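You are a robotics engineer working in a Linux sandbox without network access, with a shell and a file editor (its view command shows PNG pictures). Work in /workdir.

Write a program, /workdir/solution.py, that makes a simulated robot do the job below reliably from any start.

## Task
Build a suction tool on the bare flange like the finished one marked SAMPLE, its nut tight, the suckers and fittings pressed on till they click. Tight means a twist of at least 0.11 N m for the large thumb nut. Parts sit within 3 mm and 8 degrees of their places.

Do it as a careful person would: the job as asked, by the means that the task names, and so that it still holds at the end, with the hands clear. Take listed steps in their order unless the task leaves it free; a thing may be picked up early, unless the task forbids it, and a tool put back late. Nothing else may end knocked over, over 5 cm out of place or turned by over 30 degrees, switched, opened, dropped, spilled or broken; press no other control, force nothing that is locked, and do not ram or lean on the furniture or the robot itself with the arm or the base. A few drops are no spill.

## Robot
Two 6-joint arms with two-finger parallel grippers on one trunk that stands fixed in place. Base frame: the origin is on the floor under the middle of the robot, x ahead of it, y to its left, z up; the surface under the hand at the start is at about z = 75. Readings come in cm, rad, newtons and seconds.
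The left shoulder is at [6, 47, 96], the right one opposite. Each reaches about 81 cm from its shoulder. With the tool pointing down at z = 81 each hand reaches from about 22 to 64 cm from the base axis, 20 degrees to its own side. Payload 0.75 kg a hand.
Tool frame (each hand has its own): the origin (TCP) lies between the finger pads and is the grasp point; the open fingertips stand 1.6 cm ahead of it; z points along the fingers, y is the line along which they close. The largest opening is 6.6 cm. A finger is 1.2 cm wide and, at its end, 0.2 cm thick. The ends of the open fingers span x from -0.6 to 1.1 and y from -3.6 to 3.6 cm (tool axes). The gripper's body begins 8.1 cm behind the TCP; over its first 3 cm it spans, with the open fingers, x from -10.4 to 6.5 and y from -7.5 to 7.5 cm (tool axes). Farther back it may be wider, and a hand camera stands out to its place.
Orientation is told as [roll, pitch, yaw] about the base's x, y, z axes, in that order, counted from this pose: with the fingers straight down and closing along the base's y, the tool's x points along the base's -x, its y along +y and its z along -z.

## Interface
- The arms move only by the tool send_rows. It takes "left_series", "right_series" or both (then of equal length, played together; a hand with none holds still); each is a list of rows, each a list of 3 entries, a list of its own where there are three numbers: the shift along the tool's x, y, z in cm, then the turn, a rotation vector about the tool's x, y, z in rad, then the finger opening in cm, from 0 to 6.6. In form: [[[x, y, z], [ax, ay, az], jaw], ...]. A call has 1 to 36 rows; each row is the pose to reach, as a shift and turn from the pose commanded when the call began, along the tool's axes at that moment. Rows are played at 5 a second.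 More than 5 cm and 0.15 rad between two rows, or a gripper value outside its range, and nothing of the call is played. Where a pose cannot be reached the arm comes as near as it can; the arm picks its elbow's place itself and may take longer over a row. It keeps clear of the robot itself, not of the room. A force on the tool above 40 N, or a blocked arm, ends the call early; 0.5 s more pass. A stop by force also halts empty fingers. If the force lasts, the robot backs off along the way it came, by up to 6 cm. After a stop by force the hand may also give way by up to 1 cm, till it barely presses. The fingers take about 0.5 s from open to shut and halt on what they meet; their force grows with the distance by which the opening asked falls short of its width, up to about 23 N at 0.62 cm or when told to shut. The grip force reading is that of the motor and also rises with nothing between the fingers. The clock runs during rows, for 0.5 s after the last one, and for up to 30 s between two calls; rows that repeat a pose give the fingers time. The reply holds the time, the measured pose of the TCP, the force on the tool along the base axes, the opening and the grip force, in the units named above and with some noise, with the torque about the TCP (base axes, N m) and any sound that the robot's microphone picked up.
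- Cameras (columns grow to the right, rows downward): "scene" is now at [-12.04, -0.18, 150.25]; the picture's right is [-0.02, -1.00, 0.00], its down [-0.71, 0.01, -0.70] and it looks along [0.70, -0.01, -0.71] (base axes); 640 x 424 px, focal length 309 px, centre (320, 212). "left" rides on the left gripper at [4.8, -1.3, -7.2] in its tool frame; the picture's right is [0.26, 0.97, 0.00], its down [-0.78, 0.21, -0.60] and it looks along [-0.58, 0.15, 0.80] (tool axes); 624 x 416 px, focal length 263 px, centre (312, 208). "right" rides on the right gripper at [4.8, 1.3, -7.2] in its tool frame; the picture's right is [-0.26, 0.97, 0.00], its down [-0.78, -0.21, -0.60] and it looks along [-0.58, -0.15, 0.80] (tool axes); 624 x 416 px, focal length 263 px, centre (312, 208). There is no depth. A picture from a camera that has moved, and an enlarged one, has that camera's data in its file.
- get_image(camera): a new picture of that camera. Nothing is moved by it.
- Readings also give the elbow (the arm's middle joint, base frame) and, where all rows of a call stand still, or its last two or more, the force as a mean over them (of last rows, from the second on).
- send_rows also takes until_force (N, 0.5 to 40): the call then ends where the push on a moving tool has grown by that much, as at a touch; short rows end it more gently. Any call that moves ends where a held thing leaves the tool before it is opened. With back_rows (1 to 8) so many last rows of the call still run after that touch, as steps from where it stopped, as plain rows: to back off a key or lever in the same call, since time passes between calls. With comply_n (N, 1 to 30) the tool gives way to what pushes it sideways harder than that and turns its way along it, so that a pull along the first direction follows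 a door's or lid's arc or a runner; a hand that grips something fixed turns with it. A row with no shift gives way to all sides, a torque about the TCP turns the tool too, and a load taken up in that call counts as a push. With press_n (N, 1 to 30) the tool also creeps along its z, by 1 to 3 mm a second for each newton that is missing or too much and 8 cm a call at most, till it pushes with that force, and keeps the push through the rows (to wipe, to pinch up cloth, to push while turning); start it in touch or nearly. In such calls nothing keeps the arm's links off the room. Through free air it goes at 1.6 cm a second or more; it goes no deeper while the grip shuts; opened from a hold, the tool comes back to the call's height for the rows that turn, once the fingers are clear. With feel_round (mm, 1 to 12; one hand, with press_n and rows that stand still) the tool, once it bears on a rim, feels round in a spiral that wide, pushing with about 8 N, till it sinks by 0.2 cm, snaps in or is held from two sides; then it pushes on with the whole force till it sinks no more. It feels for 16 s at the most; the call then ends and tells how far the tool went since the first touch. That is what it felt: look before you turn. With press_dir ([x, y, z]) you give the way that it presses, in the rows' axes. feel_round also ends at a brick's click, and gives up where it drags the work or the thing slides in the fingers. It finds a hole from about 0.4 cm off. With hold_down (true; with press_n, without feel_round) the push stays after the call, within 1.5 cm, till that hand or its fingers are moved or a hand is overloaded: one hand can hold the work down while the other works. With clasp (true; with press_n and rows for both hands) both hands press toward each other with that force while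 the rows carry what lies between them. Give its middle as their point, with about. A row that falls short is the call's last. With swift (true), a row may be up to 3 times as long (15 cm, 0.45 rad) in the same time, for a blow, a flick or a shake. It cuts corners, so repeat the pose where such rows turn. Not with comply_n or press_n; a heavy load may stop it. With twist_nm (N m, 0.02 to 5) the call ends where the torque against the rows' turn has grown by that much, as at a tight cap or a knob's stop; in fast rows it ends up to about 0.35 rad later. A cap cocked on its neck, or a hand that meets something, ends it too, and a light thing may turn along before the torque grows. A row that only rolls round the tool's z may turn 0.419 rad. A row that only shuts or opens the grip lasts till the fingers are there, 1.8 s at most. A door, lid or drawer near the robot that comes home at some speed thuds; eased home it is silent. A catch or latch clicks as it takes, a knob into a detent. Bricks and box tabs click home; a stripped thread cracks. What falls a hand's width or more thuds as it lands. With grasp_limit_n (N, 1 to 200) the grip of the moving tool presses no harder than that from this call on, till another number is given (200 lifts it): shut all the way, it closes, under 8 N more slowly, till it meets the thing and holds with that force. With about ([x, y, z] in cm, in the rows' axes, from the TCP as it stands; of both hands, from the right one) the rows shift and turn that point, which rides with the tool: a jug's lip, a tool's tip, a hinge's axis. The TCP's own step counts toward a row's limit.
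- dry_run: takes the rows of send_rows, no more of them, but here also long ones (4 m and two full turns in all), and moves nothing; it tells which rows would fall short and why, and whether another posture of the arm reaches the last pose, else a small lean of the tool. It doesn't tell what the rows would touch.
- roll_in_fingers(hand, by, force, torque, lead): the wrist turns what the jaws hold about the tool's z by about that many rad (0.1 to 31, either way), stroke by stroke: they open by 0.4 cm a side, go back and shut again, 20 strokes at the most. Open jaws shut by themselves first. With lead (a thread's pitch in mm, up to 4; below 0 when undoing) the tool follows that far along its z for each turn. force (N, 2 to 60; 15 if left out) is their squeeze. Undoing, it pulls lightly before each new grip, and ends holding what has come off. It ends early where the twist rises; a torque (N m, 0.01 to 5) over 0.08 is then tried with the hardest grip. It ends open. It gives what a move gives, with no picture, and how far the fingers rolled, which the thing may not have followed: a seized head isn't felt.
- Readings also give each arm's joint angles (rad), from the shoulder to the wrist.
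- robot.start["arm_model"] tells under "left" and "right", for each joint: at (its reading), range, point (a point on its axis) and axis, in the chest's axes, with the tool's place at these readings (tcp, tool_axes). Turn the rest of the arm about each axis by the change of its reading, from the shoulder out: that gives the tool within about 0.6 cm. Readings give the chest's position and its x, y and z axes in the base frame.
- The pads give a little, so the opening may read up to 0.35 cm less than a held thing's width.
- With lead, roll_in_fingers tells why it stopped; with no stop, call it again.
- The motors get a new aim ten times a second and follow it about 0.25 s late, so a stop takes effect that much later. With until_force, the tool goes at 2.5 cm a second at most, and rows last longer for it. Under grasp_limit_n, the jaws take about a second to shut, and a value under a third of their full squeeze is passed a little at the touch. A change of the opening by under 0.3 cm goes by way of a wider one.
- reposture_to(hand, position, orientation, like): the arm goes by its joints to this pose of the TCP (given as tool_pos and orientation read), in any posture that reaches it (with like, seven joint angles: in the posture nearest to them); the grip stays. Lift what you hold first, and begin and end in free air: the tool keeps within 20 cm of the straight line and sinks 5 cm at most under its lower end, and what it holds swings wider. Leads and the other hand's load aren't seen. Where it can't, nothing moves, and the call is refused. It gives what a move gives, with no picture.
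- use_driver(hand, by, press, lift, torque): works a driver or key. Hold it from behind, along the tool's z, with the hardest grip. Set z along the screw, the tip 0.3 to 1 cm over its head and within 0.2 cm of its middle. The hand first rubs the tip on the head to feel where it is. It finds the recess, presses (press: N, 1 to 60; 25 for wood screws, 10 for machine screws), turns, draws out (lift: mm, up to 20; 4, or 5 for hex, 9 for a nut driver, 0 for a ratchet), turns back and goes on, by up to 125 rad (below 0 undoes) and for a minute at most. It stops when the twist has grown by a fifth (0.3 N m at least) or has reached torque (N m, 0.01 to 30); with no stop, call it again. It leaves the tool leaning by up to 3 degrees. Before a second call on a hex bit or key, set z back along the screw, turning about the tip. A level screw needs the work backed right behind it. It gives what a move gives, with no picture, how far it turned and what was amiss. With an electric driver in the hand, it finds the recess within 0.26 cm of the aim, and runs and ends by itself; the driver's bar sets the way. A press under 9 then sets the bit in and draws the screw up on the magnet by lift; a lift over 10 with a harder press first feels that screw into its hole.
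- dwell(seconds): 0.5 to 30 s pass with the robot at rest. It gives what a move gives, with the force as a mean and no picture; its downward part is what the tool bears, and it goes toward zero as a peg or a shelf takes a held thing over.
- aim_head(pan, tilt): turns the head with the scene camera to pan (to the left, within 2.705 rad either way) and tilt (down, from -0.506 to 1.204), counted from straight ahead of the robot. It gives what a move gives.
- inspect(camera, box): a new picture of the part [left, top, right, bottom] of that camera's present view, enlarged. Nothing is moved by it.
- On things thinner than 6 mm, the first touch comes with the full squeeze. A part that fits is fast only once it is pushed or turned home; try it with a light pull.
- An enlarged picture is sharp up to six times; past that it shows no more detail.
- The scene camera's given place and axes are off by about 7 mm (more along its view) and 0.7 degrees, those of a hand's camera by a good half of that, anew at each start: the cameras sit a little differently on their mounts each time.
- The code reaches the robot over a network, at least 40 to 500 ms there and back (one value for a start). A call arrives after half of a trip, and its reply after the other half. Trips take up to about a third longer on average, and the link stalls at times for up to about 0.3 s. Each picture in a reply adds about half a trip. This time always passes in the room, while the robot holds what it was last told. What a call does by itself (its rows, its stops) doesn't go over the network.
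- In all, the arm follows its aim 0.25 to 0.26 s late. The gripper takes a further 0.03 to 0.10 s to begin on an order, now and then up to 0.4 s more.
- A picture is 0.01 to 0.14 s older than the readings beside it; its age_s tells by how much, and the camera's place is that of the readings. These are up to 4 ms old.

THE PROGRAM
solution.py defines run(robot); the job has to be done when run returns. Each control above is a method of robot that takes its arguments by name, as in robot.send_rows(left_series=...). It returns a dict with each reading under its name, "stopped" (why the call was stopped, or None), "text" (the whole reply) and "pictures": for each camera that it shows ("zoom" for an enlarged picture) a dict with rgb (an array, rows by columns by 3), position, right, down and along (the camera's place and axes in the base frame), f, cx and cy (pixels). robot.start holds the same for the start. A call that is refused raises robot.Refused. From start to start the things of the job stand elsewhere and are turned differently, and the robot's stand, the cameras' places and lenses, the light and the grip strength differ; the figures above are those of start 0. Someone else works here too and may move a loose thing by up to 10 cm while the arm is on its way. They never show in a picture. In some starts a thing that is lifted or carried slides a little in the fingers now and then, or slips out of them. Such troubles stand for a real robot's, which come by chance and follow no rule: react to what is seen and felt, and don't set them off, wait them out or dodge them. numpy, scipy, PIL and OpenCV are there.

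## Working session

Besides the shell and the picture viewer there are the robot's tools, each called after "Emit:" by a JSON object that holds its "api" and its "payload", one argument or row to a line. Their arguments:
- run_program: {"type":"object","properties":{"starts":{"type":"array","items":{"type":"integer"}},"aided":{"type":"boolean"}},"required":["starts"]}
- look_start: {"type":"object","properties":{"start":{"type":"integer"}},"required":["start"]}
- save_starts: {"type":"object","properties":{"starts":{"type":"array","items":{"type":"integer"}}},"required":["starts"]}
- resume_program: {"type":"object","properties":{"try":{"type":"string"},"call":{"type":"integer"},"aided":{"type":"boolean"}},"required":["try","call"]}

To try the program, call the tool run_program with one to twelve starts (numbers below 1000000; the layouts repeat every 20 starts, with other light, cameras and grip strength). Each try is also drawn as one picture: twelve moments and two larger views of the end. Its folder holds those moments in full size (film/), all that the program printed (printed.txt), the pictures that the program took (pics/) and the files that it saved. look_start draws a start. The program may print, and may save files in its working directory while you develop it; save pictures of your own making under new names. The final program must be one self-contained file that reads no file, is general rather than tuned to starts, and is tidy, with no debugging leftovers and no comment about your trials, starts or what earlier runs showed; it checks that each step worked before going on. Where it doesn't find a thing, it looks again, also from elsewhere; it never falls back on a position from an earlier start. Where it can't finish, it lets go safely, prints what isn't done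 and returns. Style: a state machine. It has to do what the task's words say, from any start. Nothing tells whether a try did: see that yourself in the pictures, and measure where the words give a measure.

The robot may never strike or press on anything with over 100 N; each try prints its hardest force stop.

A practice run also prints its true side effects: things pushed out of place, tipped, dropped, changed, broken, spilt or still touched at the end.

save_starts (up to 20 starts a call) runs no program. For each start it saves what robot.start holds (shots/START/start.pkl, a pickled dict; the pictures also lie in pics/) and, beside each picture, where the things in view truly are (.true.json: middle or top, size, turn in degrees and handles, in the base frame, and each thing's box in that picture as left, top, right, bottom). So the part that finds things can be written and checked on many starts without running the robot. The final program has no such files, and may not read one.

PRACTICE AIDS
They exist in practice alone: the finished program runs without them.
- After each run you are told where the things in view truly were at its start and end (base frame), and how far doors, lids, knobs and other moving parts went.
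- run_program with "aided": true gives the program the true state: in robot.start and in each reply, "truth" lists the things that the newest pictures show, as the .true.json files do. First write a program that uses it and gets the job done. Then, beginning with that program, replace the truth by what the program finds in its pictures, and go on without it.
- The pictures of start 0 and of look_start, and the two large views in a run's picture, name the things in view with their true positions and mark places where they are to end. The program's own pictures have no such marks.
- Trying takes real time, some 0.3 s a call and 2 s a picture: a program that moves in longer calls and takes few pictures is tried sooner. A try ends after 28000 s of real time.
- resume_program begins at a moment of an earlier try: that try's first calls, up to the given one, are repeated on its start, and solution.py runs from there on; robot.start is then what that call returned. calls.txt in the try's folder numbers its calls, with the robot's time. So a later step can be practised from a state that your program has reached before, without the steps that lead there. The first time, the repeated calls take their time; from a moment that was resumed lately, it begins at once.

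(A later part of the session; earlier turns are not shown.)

```bash
cd /workdir && cat src/g_job.py | head -520
```

```text
# ---------------------------------------------------------------- the job

SEEN = 0.4            # the share of its edges that a thing has to show
SEATED_SPREAD = (0.1, 0.1, 0.15, 0.03, 0.03, 1e-4)
ENTERED = 0.22        # how deep a part has to be to have found its hole or pin
TIGHT = 0.11          # the least twist on the nut, in N m
BUMP = 22             # the force, in N, that ends a move through what should be free air
PATIENCE = 120        # how many states one step may take


class State(Enum):
    SURVEY = auto()
    SEARCH = auto()
    CALIBRATE = auto()
    PLAN = auto()
    EXAMINE = auto()
    PICK = auto()
    PUT_DOWN = auto()
    TIP_BACK = auto()
    SEAT = auto()
    PRESS = auto()
    CHECK = auto()
    TIGHTEN = auto()
    INSPECT = auto()
    RECOVER = auto()
    FINISH = auto()
    END = auto()


class Job:
    """The state machine. Each state is the method of that name, and gives the next state."""

    def __init__(self, robot):
        self.robot = robot
        self.hands = [Hand(robot, side) for side in ("left", "right")]
        self.hand = self.hands[0]  # the one at work
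        self.bench = Bench()
        self.transfer = None
        self.holding = False
        self.picked_at = None
        self.pending = None  # the step whose part is on the flange but not known to be home
        self.setbacks = 0  # since the last pick

    def run(self, state=State.SURVEY):
        spent = Counter()
        while state is not State.END:
            stage = len(self.bench.done) + self.bench.tight
            spent[stage] += 1
            if spent[stage] > PATIENCE:
                state = State.FINISH
            try:
                state = getattr(self, state.name.lower())()
            except (Setback, self.robot.Refused) as trouble:
                print(f"{state.name}: {trouble}")
                self.setbacks += 1
                spent[stage] += 5
                state = State.RECOVER

    # states

    def survey(self):
        for hand in self.hands:
            self.withdraw(hand)
        self.robot.aim_head(pan=0, tilt=0.95)
        whole = Picture(self.robot.get_image(camera="scene")["pictures"]["scene"])
        boxes = [zoom_box(whole, lifted(rectangle(15, 18) + [x, y], BENCH), 1) for x in (30, 55) for y in (30, 0, -30)]
        survey = Survey([Picture(self.robot.inspect(camera="scene", box=box)["pictures"]["zoom"]) for box in boxes])
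        bench = self.bench
        if bench.flange:
            bench.flange, bench.flange_was = None, bench.flange.frame
        if not self.holding:
            bench.sample, bench.loose = None, []
        bench.take_stock(survey)
        if not self.holding:
            bench.clutter = Relief(heights=survey.clutter())
            for thing in bench.loose:
                thing.doubtful |= self.setbacks > 0 and self.transfer is not None and thing.kind is self.transfer.thing.kind
        return State.PLAN

    def search(self):
        """Looks with the hands' cameras for what the head camera has missed: over the bench, then at the flange."""
        bench = self.bench
        for hand in self.hands:
            self.take_turn(hand)
            side = np.sign(hand.shoulder[1])
            for x, y, heading in ((30, 8, -0.3), (44, 14, -0.4), (36, 26, 0.3), (46, 16, -2.6)):
                self.travel(hand, pose([x, side * y, 96], tool_axes(side * heading, -0.1)), OPEN)
                bench.take_stock(Survey([hand.look()]))
                if not bench.missing:
                    return State.PLAN
        if bench.flange and self.take_turn(self.nearest_hand(bench.flange)).calibrated:
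            for _ in self.views_of(bench.flange.position, 11.5, 5, (0.8, -0.8, -2.3, 2.3)):
                bench.search_flange(self.sight(bench.flange, 1.2))
                if not bench.missing:
                    return State.PLAN
        raise Setback(f"the {bench.missing.name} is nowhere to be seen")

    def calibrate(self):
        hand = self.take_turn(next(hand for hand in self.hands if not hand.calibrated))
        flange = Thing(FLANGE, self.bench.flange.shape, self.bench.flange.frame)
        outward, sightings, mounts = hand.toward(flange.position), [], []
        for turn, lean, height, back in ((0, 0, 15, 3), (0.9, 0, 12, 0), (0, 0.45, 12, 10), (-0.9, 0, 12, 0), (0, 0, 11.5, 2)):
            place = flange.position + height * UP - back * level(outward + turn) - 2 * level(outward)
            self.travel(hand, pose(place, tool_axes(outward + turn, lean)), OPEN, rest=2)
            if len(mounts) < 2:
                mounts.append(calibrate_camera(hand))
                hand.mount = max(mounts, key=lambda mount: mount[0])[1]
            picture = hand.look(flange.corners, 1 if sightings else 2)
            found = fit([picture], flange.shape, flange.frame, [1.2, 1.2, 0.6, 0.05, 0.05, 0.07],
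                        pose(flange.position + 2 * UP))
            if found.share < SEEN:
                raise Setback("the flange is not where it was seen")
            sightings.append((hand.joints, hand.reading, inv(picture.frame) @ found.frame))
            hand.zero, offset, flange.frame = calibrate_joints(hand, sightings, flange.frame)
        hand.mount, hand.calibrated = offset @ hand.mount, True
        hand.shift_origin(self.bench.flange.position * [1, 1, 0] - flange.position * [1, 1, 0])
        return State.PLAN

    def plan(self):
        bench = self.bench
        if self.pending and bench.flange:
            return State.CHECK
        if NUT_ON in bench.done and bench.flange and not bench.tight:
            return State.TIGHTEN
        if bench.missing:
            return State.SEARCH
        if not all(hand.calibrated for hand in self.hands):
            return State.CALIBRATE
        if not bench.next_steps:
            return State.INSPECT
        fallen = [thing for thing in bench.loose if not thing.kind.round and tilt(thing.frame) > 1]
        if self.holding:
            transfer = self.plan_for_held()
        elif fallen:
            transfer = Planner(bench, self.hands, fallen[0]).to_tip_back()
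        else:
            transfer = self.plan_work_place() or self.plan_step()
        if transfer.thing.doubtful:
            self.transfer = transfer
            return State.EXAMINE
        if not np.isfinite(transfer.cost):
            raise Setback(f"no hand can move the {transfer.thing.kind.name}")
        self.transfer = transfer
        if not self.holding:
            return State.TIP_BACK if fallen else State.PICK
        return State.SEAT if transfer.step else State.PUT_DOWN

    def examine(self):
        """Looks at a part from two sides, to see whether it is there and how it lies."""
        thing = self.transfer.thing
        self.take_turn(self.nearest_hand(thing))
        pictures = [self.look_at(thing, 2.5) for _ in self.views_of(thing.middle, 4, 2)]
        pictures.sort(key=lambda picture: -len(picture.visible_edges(thing.shape, thing.frame)[0]))
        share, frame = self.bench.best_rest(thing, pictures)
        if share < SEEN:
            self.bench.mirages.append(thing)
            return State.SURVEY
        thing.frame, thing.doubtful = frame, False
        return State.PLAN

    def pick(self):
        transfer, thing = self.transfer, self.transfer.thing
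        hand = self.take_turn(transfer.hand)
        thing.frame = transfer.start
        self.travel(hand, shifted(thing.frame @ transfer.grasp, 5 * UP), thing.kind.width + PICK_SPARE)
        self.sight(thing, 0.7)
        hand.move(shifted(thing.frame @ transfer.grasp, 2.2 * UP), stride=1.5, until_force=BUMP)
        self.sight(thing, 0.15)
        goal = shifted(thing.frame @ transfer.grasp, hand.SETTLE * UP)
        hand.move(shifted(goal, 0.6 * UP), stride=0.8, until_force=BUMP)
        hand.move(goal, stride=0.4)
        hand.line_up(apply(goal, FINGERTIP), goal, 0.15)
        held = inv(hand.frame) @ thing.frame
        transfer.grasp = inv(shifted(held, apply(held, thing.kind.grip * UP) * [0, -1, 0]))
        hand.grip(thing.kind)
        self.holding, self.picked_at, self.setbacks, hand.clicked = True, thing.frame, 0, False
        if self.pending:
            return State.SEAT
        hand.rise(1.8, stride=0.6)
        self.sight_held()
        return State.PLAN

    def put_down(self):
        thing = self.transfer.thing
        self.travel(self.hand, self.goal(1.5))
        with suppress(Setback):
            self.sight_held()
        self.hand.move(self.goal(0.7), stride=1)
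        self.hand.move(self.goal(-0.45), stride=0.25, push=0)
        if self.height > 0.6:
            raise Setback(f"something lies under the {thing.kind.name}")
        self.release()
        thing.doubtful = tilt(thing.frame) > 0.5
        if not thing.doubtful:
            self.sight(thing, 0.3)
        return State.PLAN

    def tip_back(self):
        transfer, thing = self.transfer, self.transfer.thing
        hand, planned = self.take_turn(transfer.hand), thing.frame
        self.travel(hand, shifted(transfer.start @ transfer.grasp, 4 * UP), OPEN)
        self.sight(thing, 0.7)
        start, end = (thing.frame @ inv(planned) @ frame @ transfer.grasp for frame in (transfer.start, transfer.end))
        hand.set_jaw(0.2)
        hand.move(shifted(start, 2 * UP), start, stride=0.5, until_force=BUMP)
        hand.move(end, stride=0.4, until_force=BUMP)
        hand.rise(3)
        return State.SURVEY

    def seat(self):
        step = self.transfer.step
        if not self.pending:
            self.travel(self.hand, self.goal(step.gates[0] + 2.5))
        self.sight_seat(0.6)
        for gate in step.gates:
            if self.height > gate - ENTERED and not any(self.enter(gate) for _ in range(4)):
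                raise Setback(f"the {step.kind.name} does not find its way on")
        return State.PRESS

    def press(self):
        step = self.pending = self.transfer.step
        if not step.clicks:
            self.lower_home()
        elif not self.click_home():
            self.pending = None
            raise Setback(f"the {step.kind.name} does not click home")
        self.release()
        return self.completed() if step.clicks and self.hand.clicked else State.CHECK

    def check(self):
        """Sees where on the flange the last part has come to rest, and takes it again unless it is home."""
        step, flange, frame = self.pending, self.bench.flange, None
        for found in (self.find_on_flange(step) for _ in self.views_of_flange()):
            if found.share > SEEN:
                frame = found.frame
                if step.clicks:
                    break
                if step.is_seated(inv(flange.frame) @ frame):
                    return self.completed()
        if frame is None:
            self.pending = None
            return State.SURVEY
        self.transfer = Planner(self.bench, self.hands, Thing(step.kind, step.kind.shape, frame)).in_place(step)
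        return State.PICK

    def tighten(self):
        hand, flange = self.take_turn(self.nearest_hand(self.bench.flange)), self.bench.flange
        opening = NUT.width + 2

        def over_stud(height):
            axes = tool_axes(hand.toward(flange.position) + hand.ROLL)
            return tool_at(apply(flange.frame, height * UP), axes, FINGERTIP * [0.45, 0, 1])

        self.travel(hand, over_stud(STUD_TOP + 3), opening)
        self.sight(flange, 0.6)
        hand.move(over_stud(STUD_TOP + 1), stride=1)
        friction, margin = hand.wrist_friction(), 0.05
        for _ in range(16):
            hand.roll_to(-hand.ROLL)
            self.sight(flange, 0.25)
            height = self.nut_height()
            goal = over_stud(height + 0.55)
            hand.move(goal, stride=0.4)
            hand.line_up(apply(goal, FINGERTIP), goal, 0.12)
            hand.grip(NUT)
            seated = self.run_nut_down(height - NUT_HOME[2, 3], friction)
            twist = self.nip_nut(friction, TIGHT + margin) if seated else 0.0
            hand.let_go(opening)
            if twist > TIGHT + margin:
                hand.rise(3.5, push=0)
                self.bench.tight = True
                self.bench.rebuild()
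                self.sight(flange, 0.6)
                return State.PLAN
            if twist > TIGHT:
                margin *= 0.75
        raise Setback("the nut does not get tight")

    def inspect(self):
        """Looks the finished tool over, and takes up again any step whose part isn't there."""
        self.take_turn(self.nearest_hand(self.bench.flange))
        unseen = [step for step in self.bench.done if step.clicks]
        for _ in self.views_of_flange():
            picture = self.sight(self.bench.flange, 0.4)
            unseen = [step for step in unseen if self.fit_on_flange(picture, step, SEATED_SPREAD).share < SEEN]
            if not unseen:
                return State.FINISH
        self.bench.done = [step for step in self.bench.done if step not in unseen]
        raise Setback(f"the {unseen[0].name} is not to be seen")

    def recover(self):
        hand = self.hand
        if self.holding and (self.pending or not hand.holds(self.transfer.thing.kind)):
            self.release()
        elif not self.holding and hand.jaw == 0:
            hand.let_go(hand.opening + RELEASE_SPARE)
        if self.setbacks > 2:
            self.pending = None
        hand.rise(2, stride=0.5)
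        hand.untwist()
        return State.PLAN if self.holding and self.transfer.thing is self.bench.flange else State.SURVEY

    def finish(self):
        for _ in range(3):
            with suppress(Setback, self.robot.Refused):
                if self.holding:
                    self.transfer = self.plan_put_down()
                    self.put_down()
                for hand in self.hands:
                    self.withdraw(hand)
        left = [step.name for step in STEPS if step not in self.bench.done] + ["nut tightened"] * (not self.bench.tight)
        print("Not done: " + ", ".join(left) if left else "The suction tool is built.")
        return State.END

    # planning

    def completed(self):
        self.bench.done.append(self.pending)
        self.bench.rebuild()
        self.pending = None
        return State.PLAN

    def nearest_hand(self, thing):
        return min(self.hands, key=lambda hand: norm(thing.position - hand.shoulder))

    def plan_work_place(self):
        """The next transfer that readies the work place, if one is needed."""
        bench = self.bench
        hemmed = [thing for thing in bench.parts(bench.next_steps[0].kind) if norm(thing.position - bench.flange.position) < 10
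                  and Planner(bench, self.hands, thing).at_start.min() > 1.5 * Planner.DETOUR]
        if bench.tight and not hemmed:
            return None
        place, blockers = bench.work_place(self.hands, hemmed)
        if blockers:
            keep_free = self.bench.flange.frame if place is None else place
            return Planner(self.bench, self.hands, blockers[0]).to_free_spot(self.hands, keep_free)
        return None if place is None else Planner(self.bench, self.hands, self.bench.flange).to_frame(place)

    def plan_step(self):
        """Pairs the next parts with their seats and begins with the hardest pair."""
        steps, flange = self.bench.next_steps, self.bench.flange.frame
        planners = [Planner(self.bench, self.hands, thing) for thing in self.bench.parts(steps[0].kind)]
        transfers = [[planner.to_seat(step, flange) for step in steps] for planner in planners]
        costs = np.array([[min(transfer.cost, 30) for transfer in row] for row in transfers])
        row, column = max(zip(*linear_sum_assignment(costs)), key=lambda pair: costs[pair])
        options = [transfers[row][column]]
        if options[0].cost > 1.5 * Planner.DETOUR:
            options.append(planners[row].to_free_spot(self.hands, flange))
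        return min(options, key=lambda transfer: transfer.cost)

    def plan_for_held(self):
        """Goes on with the grasp as it has turned out; after trouble, puts the thing down for a new grasp."""
        transfer, flange = self.transfer, self.bench.flange.frame
        planner = Planner(self.bench, self.hands, transfer.thing, transfer)
        onward = planner.to_seat(transfer.step, flange) if transfer.step else planner.to_frame(transfer.end)
        return onward if np.isfinite(onward.cost) and self.setbacks < (2 if transfer.step else 1) else self.plan_put_down()

    def plan_put_down(self):
        """Takes the held thing to a free spot, or else back to where it came from."""
        planner = Planner(self.bench, self.hands, self.transfer.thing, self.transfer)
        if self.bench.flange not in (None, planner.thing):
            transfer = planner.to_free_spot(self.hands, self.bench.flange.frame)
            if np.isfinite(transfer.cost):
                return transfer
        return planner.to_frame(self.picked_at)

    # moving

    def travel(self, hand, goal, opening=None, rest=1):
        """Takes the hand and its load over everything on the way, and as far down to the goal as is clear."""
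        load = self.transfer.thing if self.holding and hand is self.transfer.hand else None
        points = gripper_points(max(hand.opening, opening or 0))
        if load:
            points = np.vstack([points, apply(inv(self.transfer.grasp), np.vstack(load.shape.points))])
        elif opening:
            hand.jaw = opening
        way = np.array([hand.frame] + hand.path(hand.frame, hand.within_reach(goal), 2.0))
        overlaps = [relief.overlap(apply_each(way, points)) for relief in (self.bench.relief(load), self.bench.clutter)]
        clear = way[:, 2, 3] + np.maximum(*overlaps)[:, -1] + 1.8
        hand.move(*(shifted(frame, max(height - frame[2, 3], 0) * UP)
                    for frame, height in ((way[0], clear.max()), (goal, clear.max()), (goal, clear[-1]))), rest=rest)

    def withdraw(self, hand):
        if self.holding and hand is self.transfer.hand:
            self.travel(hand, pose([36, 24 * np.sign(hand.shoulder[1]), BENCH + 8], tool_axes(0)))
            self.transfer.thing.frame = self.held_frame
        elif norm(hand.frame[:3, 3] - hand.home[:3, 3]) > 4:
            self.travel(hand, hand.home, rest=0)

    def take_turn(self, hand):
        self.withdraw(next(other for other in self.hands if other is not hand))
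        self.hand = hand
        return hand

    @property
    def held_frame(self):
        return self.transfer.hand.frame @ inv(self.transfer.grasp)

    @property
    def height(self):
        """How far the held thing is above the end of its transfer."""
        return self.held_frame[2, 3] - self.transfer.end[2, 3]

    def askew(self, lean):
        """Whether the held part leans by more than this, or has gone down beside its seat."""
        miss = inv(self.transfer.end) @ self.held_frame
        return tilt(miss) > lean or norm(miss[:2, 3]) > 0.6 or miss[2, 3] < -0.7

    def goal(self, height):
        return shifted(self.transfer.end @ self.transfer.grasp, height * UP)

    def enter(self, gate):
        """Lines the held part up over a hole or a pin and eases it on."""
        hand = self.hand
        hand.move(self.goal(gate + 0.5), stride=1)
        self.sight_seat(0.12)
        hand.line_up(self.transfer.end[:3, 3] + gate * UP, self.goal(gate), 0.09)
        hand.rise(gate - 0.45 - self.height, stride=0.25, push=0)
        for push, radius in ((1.5, 0.2), (2.5, 0.35), (3.5, 0.5)):
            if self.has_entered(gate):
                return True
            if self.askew(0.13):
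                return False
            hand.rise(-0.05, push=push)
            if self.height > gate - ENTERED:
                self.wiggle(radius)
        return self.has_entered(gate)

    def has_entered(self, gate):
        if self.height < gate - ENTERED:
            self.sight_seat(0.15)
        return self.hand.clicked or self.height < gate - ENTERED and not self.askew(0.13)

    def wiggle(self, radius, above=0.0):
        """Rubs round with the held part, drawing the point so far above its foot over the seat."""
        turn = 0 if self.transfer.thing.kind.round else 0.15 * radius
        self.hand.wiggle(apply(self.held_frame, above * UP), apply(self.transfer.end, above * UP), radius, turn)

    def lower_home(self):
        """Lowers a loosely fitting part to its seat, pushing and rubbing where it catches."""
        for push in (0, 2, 4, 7):
            self.hand.rise(-self.height - 0.1, stride=0.3, push=push, rest=3)
            self.sight_seat(0.15)
            if self.height < 0.12:
                return
            self.wiggle(0.2, self.transfer.thing.kind.grip + 0.6)

    def click_home(self):
        """Pushes harder step by step, keeping the part square on its seat. True once it is fast."""
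        hand, top = self.hand, self.transfer.thing.kind.grip + 0.6
        for push in (1, 5, 8, 10, 12, 15):
            if not hand.clicked:
                hand.line_up(apply(self.transfer.end, (self.height + top) * UP), self.goal(self.height), 0.12, True)
            if not hand.clicked:
                hand.rise(-self.height - 0.1, stride=0.3, push=push, rest=3)
            if hand.clicked:
                return True
            self.sight_seat(0.15)
            if self.askew(0.2):
                return False
            if self.askew(0.08):
                hand.relax()
                hand.move(self.goal(max(self.height, 0.25)), stride=0.3, push=0)
            elif self.height < 0.35 and self.fingers_bear():
                self.grip_higher()
            elif self.height > 0.4:
                self.wiggle(0.2, top)
            elif push > 11:
                break
        return hand.clicked or self.holds_fast()

    def holds_fast(self):
        """A light pull, under which a part that has clicked home tips the flange instead of leaving its seat."""
        hand = self.hand
        hand.clicked = True
        hand.relax()
        before = hand.frame
        hand.rise(0.3, stride=0.15, push=-2.5, rest=2)
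        self.sight_seat(0.15, tipped=True)
        if self.height > 0.25:
            hand.clicked = False
        else:
            hand.move(before, stride=0.15, push=2)
            self.sight_seat(0.15, tipped=True)
        return hand.clicked

    def fingers_bear(self):
        """Whether the fingertips are down on the work."""
        fingers = apply(self.hand.frame, gripper_points(self.hand.opening))
        return self.bench.relief(self.transfer.thing).overlap(fingers)[0] > -0.15

    def grip_higher(self):
        """Takes a part that stands in its seat anew, so that the fingertips cannot bear on the work."""
        hand, thing = self.hand, self.transfer.thing
        thing.frame = self.held_frame
        hand.let_go(thing.kind.width + 0.6)
        hand.rise(0.3)
        hand.grip(thing.kind)
        self.transfer.grasp = inv(thing.frame) @ hand.frame

    def release(self):
        thing = self.transfer.thing
        thing.frame = self.held_frame
        self.hand.let_go(thing.kind.width + RELEASE_SPARE)
        self.holding, self.pending = False, self.transfer.step
        if self.pending and thing in self.bench.loose:
            self.bench.loose.remove(thing)
        self.hand.rise(3, stride=0.8)

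    def run_nut_down(self, gap, friction):
        """One stroke, which feels for the seat when the gap is small. True if the twist has begun to rise."""
        hand, near = self.hand, gap < 2.5 * PITCH
        hand.relax(push=5)
        while hand.rolled < hand.ROLL - 0.1:
            hand.roll_to(min(hand.rolled + 0.35, hand.ROLL) if near else hand.ROLL)
            if near and hand.twist - friction > 0.8 * TIGHT and hand.mean_twist() - friction > 0.85 * TIGHT:
                return True
        return False

    def nip_nut(self, friction, enough):
```

```bash
cd /workdir && sed -n 520,700p src/g_job.py; cat src/a_geometry.py src/b_shapes.py
```

```text
    def nip_nut(self, friction, enough):
        """Turns on in small steps, pressing the flange to the bench. Gives the greatest twist on the nut."""
        hand, twists = self.hand, [0.0, 0.0]
        hand.relax(push=8)
        while len(twists) < 9 and max(twists[:-1]) < enough and hand.rolled < hand.ROLL + 0.1:
            hand.roll_to(hand.rolled + 0.11)
            twists.append(hand.mean_twist() - friction)
        return max(twists)

    # looking

    def look_at(self, thing, margin):
        picture = self.hand.look(thing.corners, margin)
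        if self.holding:
            self.transfer.thing.frame = self.held_frame
        picture.blockers += [body for body in self.bench.bodies(thing) if norm(body[1][:3, 3] - thing.position) < 14]
        return picture

    def sight(self, thing, spread, tipped=False):
        """Measures a thing on the bench anew, whose place is known to within spread."""
        picture = self.look_at(thing, 0.3 + 2.5 * spread)
        standing = thing.kind.round and abs(thing.frame[2, 2]) > 0.9
        turn = 1e-4 if standing else 0.4 * spread if thing.kind.round else 0.02 + 0.1 * spread
        rise, lean = (0.3, 0.05) if tipped else (0.15, 0.01) if thing is self.bench.flange else (0.06, 0.004)
        for shift, turn in ((spread, turn), (0.8, 4 * turn)):
            found = fit([picture], thing.shape, thing.frame, [shift, shift, rise, lean, lean, turn])
            if found.share > SEEN and norm(found.frame[:3, 3] - thing.position) < 2.5:
                thing.frame = found.frame
                return picture
        raise Setback(f"the {thing.kind.name} is not where it was seen")

    def sight_held(self):
        """Measures how the thing sits in the fingers."""
        thing, hand = self.transfer.thing, self.hand
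        if not hand.holds(thing.kind):
            raise Setback(f"the {thing.kind.name} is no longer in the fingers")
        thing.frame = self.held_frame
        picture = hand.look(thing.corners, 0.8)
        pivot, fits = pose(apply(hand.frame, FINGERTIP - thing.kind.depth * UP), thing.frame[:3, :3]), []
        for slide, swing in ((0.15, 0.06), (0.5, 0.2), (0.6, 0.6)):
            spread = [slide, 0.08, slide, 0.03, swing, 1e-4 if thing.kind.round else 0.03]
            fits.append(fit([picture], thing.shape, self.held_frame, spread, pivot))
            found = max(fits, key=lambda one: one.share)
            if found.share > 0.65:
                break
        if found.share < SEEN:
            raise Setback(f"the {thing.kind.name} cannot be made out in the fingers")
        self.transfer.grasp = inv(found.frame) @ hand.frame

    def sight_seat(self, spread, tipped=False):
        """Measures both the held part and its seat."""
        transfer, step, flange = self.transfer, self.transfer.step, self.bench.flange
        self.sight_held()
        picture = self.sight(flange, spread, tipped)
        seat = flange.frame @ step.seat
        if step.carrier:
            carrier = self.fit_on_flange(picture, step.carrier, [0.04, 0.04, 0.04, 0.01, 0.01, 0.03])
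            if carrier.share > SEEN:
                seat = carrier.frame @ inv(step.carrier.seat) @ step.seat
        transfer.end = min(seat @ step.kind.symmetries, key=lambda end: abs(spin(inv(end) @ transfer.end)))

    def fit_on_flange(self, picture, step, spread, height=0.0):
        flange = self.bench.flange
        others = assembly([other for other in self.bench.done if other is not step], self.bench.tight)
        picture.blockers.append((others, flange.frame))
        found = fit([picture], step.kind.shape, shifted(flange.frame @ step.seat, height * UP), spread)
        picture.blockers.pop()
        return found

    def views_of(self, place, height, back, turns=(0.8, -0.8)):
        """Takes the hand to several views of a place, one after the other."""
        for turn in turns:
            heading = self.hand.toward(place) + turn
            self.travel(self.hand, tool_at(place + height * UP - back * level(heading), tool_axes(heading)), OPEN)
            yield

    def views_of_flange(self):
        place = self.bench.flange.position
        if norm((self.hand.frame[:3, 3] - place)[:2]) < 8:
            yield
        yield from self.views_of(place, 11.5, 5)

    def find_on_flange(self, step):
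        """The best fit of this step's part at its seat or on the way there."""
        picture = self.sight(self.bench.flange, 0.4)
        spread = [0.1, 0.1, 0.25, 0.04, 0.04, 1e-4 if step.kind.round else 0.05]
        fits = [self.fit_on_flange(picture, step, spread, height) for height in (0, step.gates[-1])]
        return max(fits, key=lambda one: one.share)

    def nut_height(self):
        flange = self.bench.flange
        picture = self.hand.look(apply(flange.frame @ NUT_ON.seat, NUT.shape.corners), 1.5)
        found = self.fit_on_flange(picture, NUT_ON, [0.02, 0.02, 0.35, 0.005, 0.005, 1e-4], -0.45)
        if found.share < SEEN:
            raise Setback("the nut cannot be made out on the stud")
        return np.clip((inv(flange.frame) @ found.frame)[2, 3], NUT_HOME[2, 3], NUT_ON.seat[2, 3])


def run(robot):
    Job(robot).run()
"""Builds the suction tool on the bare flange.

The parts are found by colour in the head camera and measured by fitting the edges of their
shapes in the hand cameras. Each arm first calibrates itself on its own fingers and on the
flange. A state machine then fetches, seats and checks one part after the other.
Lengths are in cm, angles in rad, poses are 4 x 4 matrices.
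"""
from collections import Counter
from contextlib import suppress
from dataclasses import dataclass, replace
from enum import Enum, auto
from functools import cached_property, lru_cache

import cv2
import numpy as np
from scipy.optimize import least_squares, linear_sum_assignment
from scipy.spatial import ConvexHull
from scipy.spatial.transform import Rotation

BENCH = 75.0
UP = np.array([0.0, 0.0, 1.0])


# ---------------------------------------------------------------- geometry

def pose(position=(0, 0, 0), axes=None):
    out = np.eye(4)
    out[:3, 3] = position
    if axes is not None:
        out[:3, :3] = axes
    return out


def rot(vector):
    return cv2.Rodrigues(np.array(vector, float))[0]


def rotvec(axes):
    return Rotation.from_matrix(axes).as_rotvec()


def inv(frame):
    return pose(-frame[:3, :3].T @ frame[:3, 3], frame[:3, :3].T)


def rigid(frame):
    """The nearest pose without stretch or shear."""
    return pose(frame[:3, 3], rot(rotvec(frame[:3, :3])))


def apply(frame, points):
    return np.asarray(points, float) @ frame[:3, :3].T + frame[:3, 3]


def apply_each(frames, points):
    return points @ frames[:, :3, :3].transpose(0, 2, 1) + frames[:, None, :3, 3]


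def norm(vectors):
    return np.linalg.norm(vectors, axis=-1)


def unit(vectors):
    return vectors / np.maximum(norm(vectors), 1e-12)[..., None]


def wrap(angle):
    return (angle + np.pi) % (2 * np.pi) - np.pi


def bearing(vector):
    return np.arctan2(vector[1], vector[0])


def level(angle):
    """The horizontal unit vector with this bearing."""
    return np.array([np.cos(angle), np.sin(angle), 0.0])


def shifted(frame, by):
    return pose(frame[:3, 3] + by, frame[:3, :3])


def on_bench(position, yaw=0.0):
    return pose([position[0], position[1], BENCH], rot(yaw * UP))


def levelled(frame):
    return on_bench(frame[:3, 3], bearing(frame[:3, 0]))


def motion(six):
    """The pose for a shift and a rotation vector."""
    return pose(six[:3], rot(six[3:6]))


def between(start, end, stride, turn):
    """Even steps from one pose to another, none longer than stride and turn."""
    change = inv(start) @ end
    six = np.r_[change[:3, 3], rotvec(change[:3, :3])]
    count = int(max(norm(six[:3]) / stride, norm(six[3:]) / turn)) + 1
    return [start @ motion(six * (index + 1) / count) for index in range(count)]


def spin(frame):
    """How far a frame is turned about its z axis."""
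    return np.arctan2(frame[1, 0] - frame[0, 1], frame[0, 0] + frame[1, 1])


def tilt(frame):
    return np.arccos(np.clip(frame[2, 2], -1, 1))


def ramp(values, low, high):
    return np.clip((values - low) / (high - low), 0, 1)


def rectangle(half_x, half_y):
    return np.array([[half_x, half_y], [-half_x, half_y], [-half_x, -half_y], [half_x, -half_y]])


def polygon(radius, corners, at=(0, 0)):
    angles = np.arange(corners) * 2 * np.pi / corners
    return radius * np.c_[np.cos(angles), np.sin(angles)] + at


def grid(half_x, half_y, spacing):
    """Points all over a rectangle."""
    axes = [np.linspace(-half, half, int(2 * half / spacing) + 2) for half in (half_x, half_y)]
    return np.stack(np.meshgrid(*axes, 0), -1).reshape(-1, 3)


def lifted(outline, z):
    return np.c_[outline, np.full(len(outline), z)]


# ---------------------------------------------------------------- shapes

class Shape:
    """Sample points on the edges of a body, and the convex solids that it is made of."""

    def __init__(self):
        self.points, self.tangents, self.cones, self.solids = [], [], [], []

    def line(self, start, end, spacing=0.25):
        start, end = np.array(start, float), np.array(end, float)
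        count = max(2, round(norm(end - start) / spacing))
        self.points.append(start + (np.arange(count)[:, None] + 0.5) / count * (end - start))
        self.tangents.append(np.tile(unit(end - start), (count, 1)))
        return self

    def outline(self, corners, z, spacing=0.25):
        corners = lifted(corners, z)
        for start, end in zip(corners, np.roll(corners, -1, 0)):
            self.line(start, end, spacing)
        return self

    def circle(self, radius, z, at=(0, 0)):
        ring = polygon(1.0, round(10 + 35 * radius))
        self.points.append(lifted(radius * ring + at, z))
        self.tangents.append(lifted(ring[:, ::-1] * [-1, 1], 0))
        return self

    def solid(self, lower, z_lower, upper, z_upper):
        self.solids.append(np.vstack([lifted(lower, z_lower), lifted(upper, z_upper)]))
        return self

    def prism(self, corners, bottom, top, spacing=0.25):
        self.outline(corners, top, spacing).outline(corners, bottom, 2 * spacing)
        for corner in corners:
            self.line([*corner, bottom], [*corner, top], spacing)
        return self.solid(corners, bottom, corners, top)

    def lathe(self, profile, rims, at=(0, 0)):
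        """A turned body with a profile of (radius, z); rims lists the corners that show as edges."""
        for index in rims:
            self.circle(*profile[index], at)
        for (r0, z0), (r1, z1) in zip(profile, profile[1:]):
            if z1 > z0:
                self.cones.append((np.array(at, float), r0, z0, r1, z1))
                self.solid(polygon(r0, 20, at), z0, polygon(r1, 20, at), z1)
        return self

    def add(self, other, frame):
        """Takes in another shape that stands upright at this frame."""
        self.points += [apply(frame, points) for points in other.points]
        self.tangents += [tangents @ frame[:3, :3].T for tangents in other.tangents]
        self.solids += [apply(frame, corners) for corners in other.solids]
        self.cones += [(apply(frame, [*at, 0])[:2], r0, z0 + frame[2, 3], r1, z1 + frame[2, 3])
                       for at, r0, z0, r1, z1 in other.cones]
        return self

    def edges(self, eye):
        """Edge points and their tangents, with the turned bodies' outlines as seen from eye."""
        sides = Shape()
        for at, r0, z0, r1, z1 in self.cones:
            toward = eye[:2] - at
            cosine = (r0 + (r1 - r0) * (eye[2] - z0) / (z1 - z0)) / max(norm(toward), 1e-6)
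            if abs(cosine) < 0.95:
                for sign in (1, -1):
                    out = level(bearing(toward) + sign * np.arccos(cosine))[:2]
                    sides.line([*(at + r0 * out), z0], [*(at + r1 * out), z1], 0.15)
        return np.vstack(self.points + sides.points), np.vstack(self.tangents + sides.tangents)

    @cached_property
    def faces(self):
        return [np.unique(ConvexHull(corners).equations.round(6), axis=0) for corners in self.solids]

    @cached_property
    def corners(self):
        return np.vstack(self.solids)

    def hides(self, eye, points, margin=-0.005):
        """Which of the points lie behind the body, grown by margin."""
        hidden = np.zeros(len(points), bool)
        for faces in self.faces:
            rate = (points - eye) @ faces[:, :3].T
            rate[abs(rate) < 1e-9] = 1e-9
            crossing = (margin - faces[:, :3] @ eye - faces[:, 3]) / rate
            enters = np.where(rate < 0, crossing, 0).max(1)
            hidden |= enters < np.where(rate > 0, crossing, 1).min(1).clip(max=1)
        return hidden


PLATE = rectangle(5.2, 4.6)
PLATE_TOP, POST_TOP, STUD_TOP = 1.5, 5.86, 7.66
AIR_IN, VENT = (-3.6, -3.0), (3.6, -3.0)
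PIN_SPAN = 5.6


def flange_shape():
    shape = Shape().outline(PLATE, PLATE_TOP - 0.01).outline(PLATE, 0.55, 0.8)
    shape.solid(PLATE, 0, PLATE, PLATE_TOP - 0.01).outline(PLATE, 0.01, 0.8)
    for corner in PLATE:
        shape.line([*corner, 0], [*corner, PLATE_TOP])
    post, crown = rectangle(0.8, 0.55), rectangle(0.65, 0.4)
    shape.prism(post, PLATE_TOP, 5.7).outline(crown, POST_TOP).solid(post, 5.7, crown, POST_TOP)
    shape.lathe([(0.395, POST_TOP), (0.395, 7.42), (0.3, STUD_TOP)], [2])
    shape.circle(0.543, PLATE_TOP, AIR_IN).circle(0.386, PLATE_TOP, VENT)
    for screw in ((-4.0, 3.4), (4.0, 3.4)):
        shape.circle(0.387, 1.53, screw).circle(0.2, 1.55, screw)
    return shape


def cross_arm_shape(hole, shoulder):
    shape = Shape().prism(rectangle(6.8, 1.3), 0.01, 0.99).outline(rectangle(*hole), 1.0, 0.15)
    for at in ((-PIN_SPAN, 0), (PIN_SPAN, 0)):
        shape.prism(polygon(0.64, 6, at), 1.0, shoulder)
        shape.lathe([(0.3, shoulder), (0.3, shoulder + 0.68), (0.2, shoulder + 0.8)], [0, 1, 2], at)
    return shape


FINGERTIP = np.array([0.36, 0.0, 1.53])  # the middle between the fingers' ends, in the tool frame


@lru_cache(maxsize=64)
def finger_shape(opening):
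    """Both fingers in the tool frame."""
    shape = Shape()
    for sign in (1, -1):
        def placed(points, sign=sign):
            return (np.array(points) + [0, opening / 2, 0]) * [1, sign, 1]

        def slab(x_back, x_front, y_inner, y_outer, z):
            return [[x, y, z] for x in (x_back, x_front) for y in (y_inner, y_outer)]

        shape.line(*placed([[0.852, 0.427, 1.317], [1.67, 1.933, -2.5]]), 0.15)
        shape.line(*placed([[0.83, 0.01, 1.52], [-0.151, 0.01, 1.526]]), 0.07)
        shape.line(*placed([[-0.151, 0.01, 1.526], [-2.153, 0.568, -4.0]]), 0.2)
        waist = slab(-2.15, 1.9, 0.57, 2.75, -4.0)
        shape.solids.append(placed(slab(-0.15, 0.88, 0.0, 0.15, 1.53) + waist))
        shape.solids.append(placed(waist + slab(-2.5, 2.5, 0.7, 2.9, -5.2) + slab(-2.5, 2.5, 0.7, 2.9, -6.0)
                                   + slab(-2.5, 1.6, 0.9, 2.9, -8.1)))
    return shape


def gripper_points(opening):
    """Points on the outside of the whole gripper, in the tool frame."""
    def box(xs, ys, zs, spacing):
        axes = [np.linspace(low, high, int(np.ceil((high - low) / spacing)) + 1) for low, high in (xs, ys)]
        return np.stack(np.meshgrid(*axes, zs), -1).reshape(-1, 3)

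    sections = np.array([[0, -0.15, 0.88, 0, 0.2], [5.5, -2.2, 2.6, 0.6, 2.7], [6.8, -2.6, 3.2, 0.7, 2.9]])
    finger = []
    for back in (0, 0.7, 1.4, 2.1, 3.0, 4.2, 5.5, 6.8):
        x0, x1, y0, y1 = (np.interp(back, sections[:, 0], column) for column in sections.T[1:])
        finger.append(box((x0, x1), (opening / 2 + y0, opening / 2 + y1), [1.53 - back], 1.1 + 0.1 * back))
    finger = np.vstack(finger)
    rail, camera = box((-2.4, 2.4), (-7.5, 7.5), [-8.1], 1.7), box((3.0, 6.5), (-2.7, 2.7), [-6.9], 1.8)
    bracket = box((-11.5, -3.0), (-2.4, 2.4), [-10.6], 1.7)
    return np.vstack([finger, finger * [1, -1, 1], rail, camera, bracket])


def tool_axes(heading, lean=0.0):
    """The tool with its camera looking toward heading, and its fingers leaning that way."""
    return rot(heading * UP) @ rot([0, -lean, 0]) @ np.diag([-1.0, 1.0, -1.0])


def tool_at(point, axes, offset=FINGERTIP):
    """The tool pose that brings a point of the tool to a point of the room."""
    return pose(point - axes @ offset, axes)


ROBOT_DECK = Shape().solid(rectangle(17.8, 60), 78, rectangle(17.8, 60), 82.5)


# ---------------------------------------------------------------- the parts and the plan

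@dataclass(eq=False)
class Kind:
    name: str
    shape: Shape
    colours: str
    face: tuple         # half length, half width and height of the face that shows them
    width: float        # across the fingers
    grip: float         # the height of the point that the fingers hold
    depth: float        # how far behind the fingertips that point lies
    turns: int          # in how many ways round its axis it looks the same
    rests: tuple = ()   # the rotations from upright in which it lies still
    weight: float = 0.0

    @property
    def round(self):
        return self.turns > 2

    @property
    def middle(self):
        return UP * self.shape.corners[:, 2].max() / 2

    def resting(self, position, yaw=0.0, rest=(0, 0, 0)):
        """The pose in which it rests on the bench with its middle over this position."""
        frame = on_bench(position, yaw) @ pose(axes=rot(rest)) @ pose(-self.middle)
        return shifted(frame, (BENCH - apply(frame, self.shape.corners)[:, 2].min()) * UP)

    def ways_to_rest(self, position, yaw):
        """For standing and for each way of lying, poses all round and how far a true one may be turned from them."""
        for rest in ((0, 0, 0), *self.rests):
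            lying = abs(np.sin(norm(rest))) > 0.1
            ways = 1 if not lying else 8 if self.round else 2
            frames = [self.resting(position, yaw + way * 2 * np.pi / ways, rest) for way in range(ways)]
            yield frames, 0.06 if not self.round else 0.25 if lying else 1e-4

    @cached_property
    def symmetries(self):
        return np.array([pose(axes=rot(UP * index * 2 * np.pi / self.turns)) for index in range(self.turns)])

    @cached_property
    def grasps(self):
        """The tool poses that hold it, in its own frame."""
        headings = np.arange(24) * np.pi / 12 if self.turns == 1 else [0]
        leans = np.pi / 24 * (np.arange(6) if self.turns == 1 else np.arange(-24, 24) if self.round else np.arange(-3, 5))
        alongs, grasps = (0, 2, -2, 4, -4) if self.turns == 2 else [0], []
        for lean in leans:
            height, depth = (self.grip, self.depth) if abs(lean) < 1.6 else (0.75 * self.grip, 0.35)
            pad = FINGERTIP - depth * np.array([0.08, 0, 1])
            grasps += [tool_at(np.array([along, 0, height]), tool_axes(heading, lean), pad)
                       for heading in headings for along in alongs]
        return np.array(grasps)


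ON_EDGE, ON_SIDE, ON_HEAD = (np.pi / 2, 0, 0), (0, np.pi / 2, 0), (0, np.pi, 0)
FLANGE = Kind("flange", flange_shape(), "grey", (5.2, 4.6, 1.5), 0.8, 6.85, 0.5, 1, weight=4.3)
HOSE_FITTING = Kind(
    "hose fitting",
    Shape().lathe([(0.485, 0), (0.485, 0.78), (0.9, 0.78), (0.9, 2.0), (0.716, 2.0), (0.716, 2.46)], [0, 2, 3, 5])
    .circle(0.378, 2.48), "orange black", (0.6, 0.6, 2.4), 1.8, 1.7, 0.38, 24, (ON_SIDE, ON_HEAD))
SILENCER = Kind(
    "silencer",
    Shape().lathe([(0.339, 0), (0.339, 0.77), (0.72, 0.77), (0.685, 1.2), (0.685, 2.39), (0.484, 2.6)], [0, 4, 5]),
    "brass", (0.7, 0.7, 1.7), 1.4, 1.75, 0.4, 24, (ON_SIDE,))
COLLAR = Kind(
    "red collar", Shape().lathe([(1.5, 0.02), (1.5, 2.38)], [0, 1]).circle(1.088, 2.4).circle(1.088, 0),
    "red", (1.4, 1.4, 1.3), 3.0, 1.2, 0.4, 24, (ON_SIDE,))
BLACK_ARM = Kind(
    "black cross arm", cross_arm_shape((0.82, 0.57), 2.4),
    "black", (6.8, 1.3, 0.6), 2.6, 0.55, 0.3, 2, ((2.03, 0, 0), ON_EDGE))
WHITE_ARM = Kind(
    "white cross arm", cross_arm_shape((0.57, 0.82), 1.4),
    "grey", (6.8, 1.3, 0.9), 2.6, 0.55, 0.3, 2, ((2.31, 0, 0), ON_EDGE))
NUT = Kind(
    "thumb nut",
    Shape().lathe([(0.72, 0.01), (0.72, 0.4), (1.19, 0.4), (1.19, 1.38)], [0, 3]).circle(0.45, 1.4).circle(0.45, 0),
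    "grey", (1.1, 1.1, 1.3), 2.45, 0.9, 0.55, 24, (ON_HEAD, ON_SIDE))
SUCKER = Kind(
    "sucker", Shape().lathe([(0.85, 0), (0.85, 0.9), (1.2, 1.2), (0.85, 1.5), (1.35, 2.1)], [0, 2, 4]),
    "blue", (1.2, 1.2, 1.5), 2.45, 1.5, 0.9, 24, ((0, 1.29, 0), ON_HEAD))
FLANGE_WITH_NUT = replace(FLANGE, width=NUT.width, weight=5.5)


@dataclass(eq=False)
class Step:
    name: str
    kind: Kind
    seat: np.ndarray        # in the flange's frame
    gates: tuple            # the heights over the seat at which the part has to find a hole or a pin
    clicks: bool = False
    carrier: "Step" = None  # the part that bears the seat, where the flange itself doesn't

    def is_seated(self, frame):
        """Whether a part with this pose in the flange's frame sits at the seat."""
        miss = inv(self.seat) @ frame
        square = tilt(miss) < 0.1 and (self.kind.round or abs(np.sin(spin(miss))) < 0.1)
        return square and norm(miss[:2, 3]) < 0.4 and miss[2, 3] < 0.28


BLACK_ON = Step("black cross arm on the post", BLACK_ARM, pose([0, 0, 3.9]), (3.76, 1.96))
WHITE_ON = Step("white cross arm on the post", WHITE_ARM, pose([0, 0, 4.9], rot(UP * np.pi / 2)), (2.76, 0.96))
NUT_ON = Step("thumb nut on the stud", NUT, pose([0, 0, 6.8]), (0.86,))
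STEPS = [
    Step("hose fitting in AIR IN", HOSE_FITTING, pose([*AIR_IN, 0.72]), (0.78,), True),
    Step("silencer in VENT", SILENCER, pose([*VENT, 0.72]), (0.78,), True),
    Step("red collar on the post", COLLAR, pose([0, 0, 1.5]), (4.36,)),
    BLACK_ON,
    WHITE_ON,
    NUT_ON,
    Step("first sucker on the black arm", SUCKER, pose([PIN_SPAN, 0, 6.3]), (0.8,), True, BLACK_ON),
    Step("second sucker on the black arm", SUCKER, pose([-PIN_SPAN, 0, 6.3]), (0.8,), True, BLACK_ON),
    Step("first sucker on the white arm", SUCKER, pose([0, PIN_SPAN, 6.3]), (0.8,), True, WHITE_ON),
    Step("second sucker on the white arm", SUCKER, pose([0, -PIN_SPAN, 6.3]), (0.8,), True, WHITE_ON),
]
NUT_HOME = pose([0, 0, 5.95])
PITCH = 0.125


def assembly(steps, tight=True):
    """The flange with the parts of these steps on it."""
    shape = Shape().add(FLANGE.shape, pose())
    for step in steps:
        shape.add(step.kind.shape, NUT_HOME if tight and step is NUT_ON else step.seat)
    return shape


SAMPLE = Shape().prism(rectangle(6.6, 6.0), 0, 3.4).add(assembly(STEPS), pose(3.4 * UP))
SAMPLE_LABEL = np.array([0, -6.0, 1.7])


@dataclass(eq=False)
class Thing:
    kind: Kind
    shape: Shape
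    frame: np.ndarray
    doubtful: bool = False  # whether it needs a closer look before it is picked

    @property
    def position(self):
        return self.frame[:3, 3]

    @property
    def middle(self):
        return apply(self.frame, self.kind.middle)

    @property
    def corners(self):
        return apply(self.frame, self.shape.corners)
```

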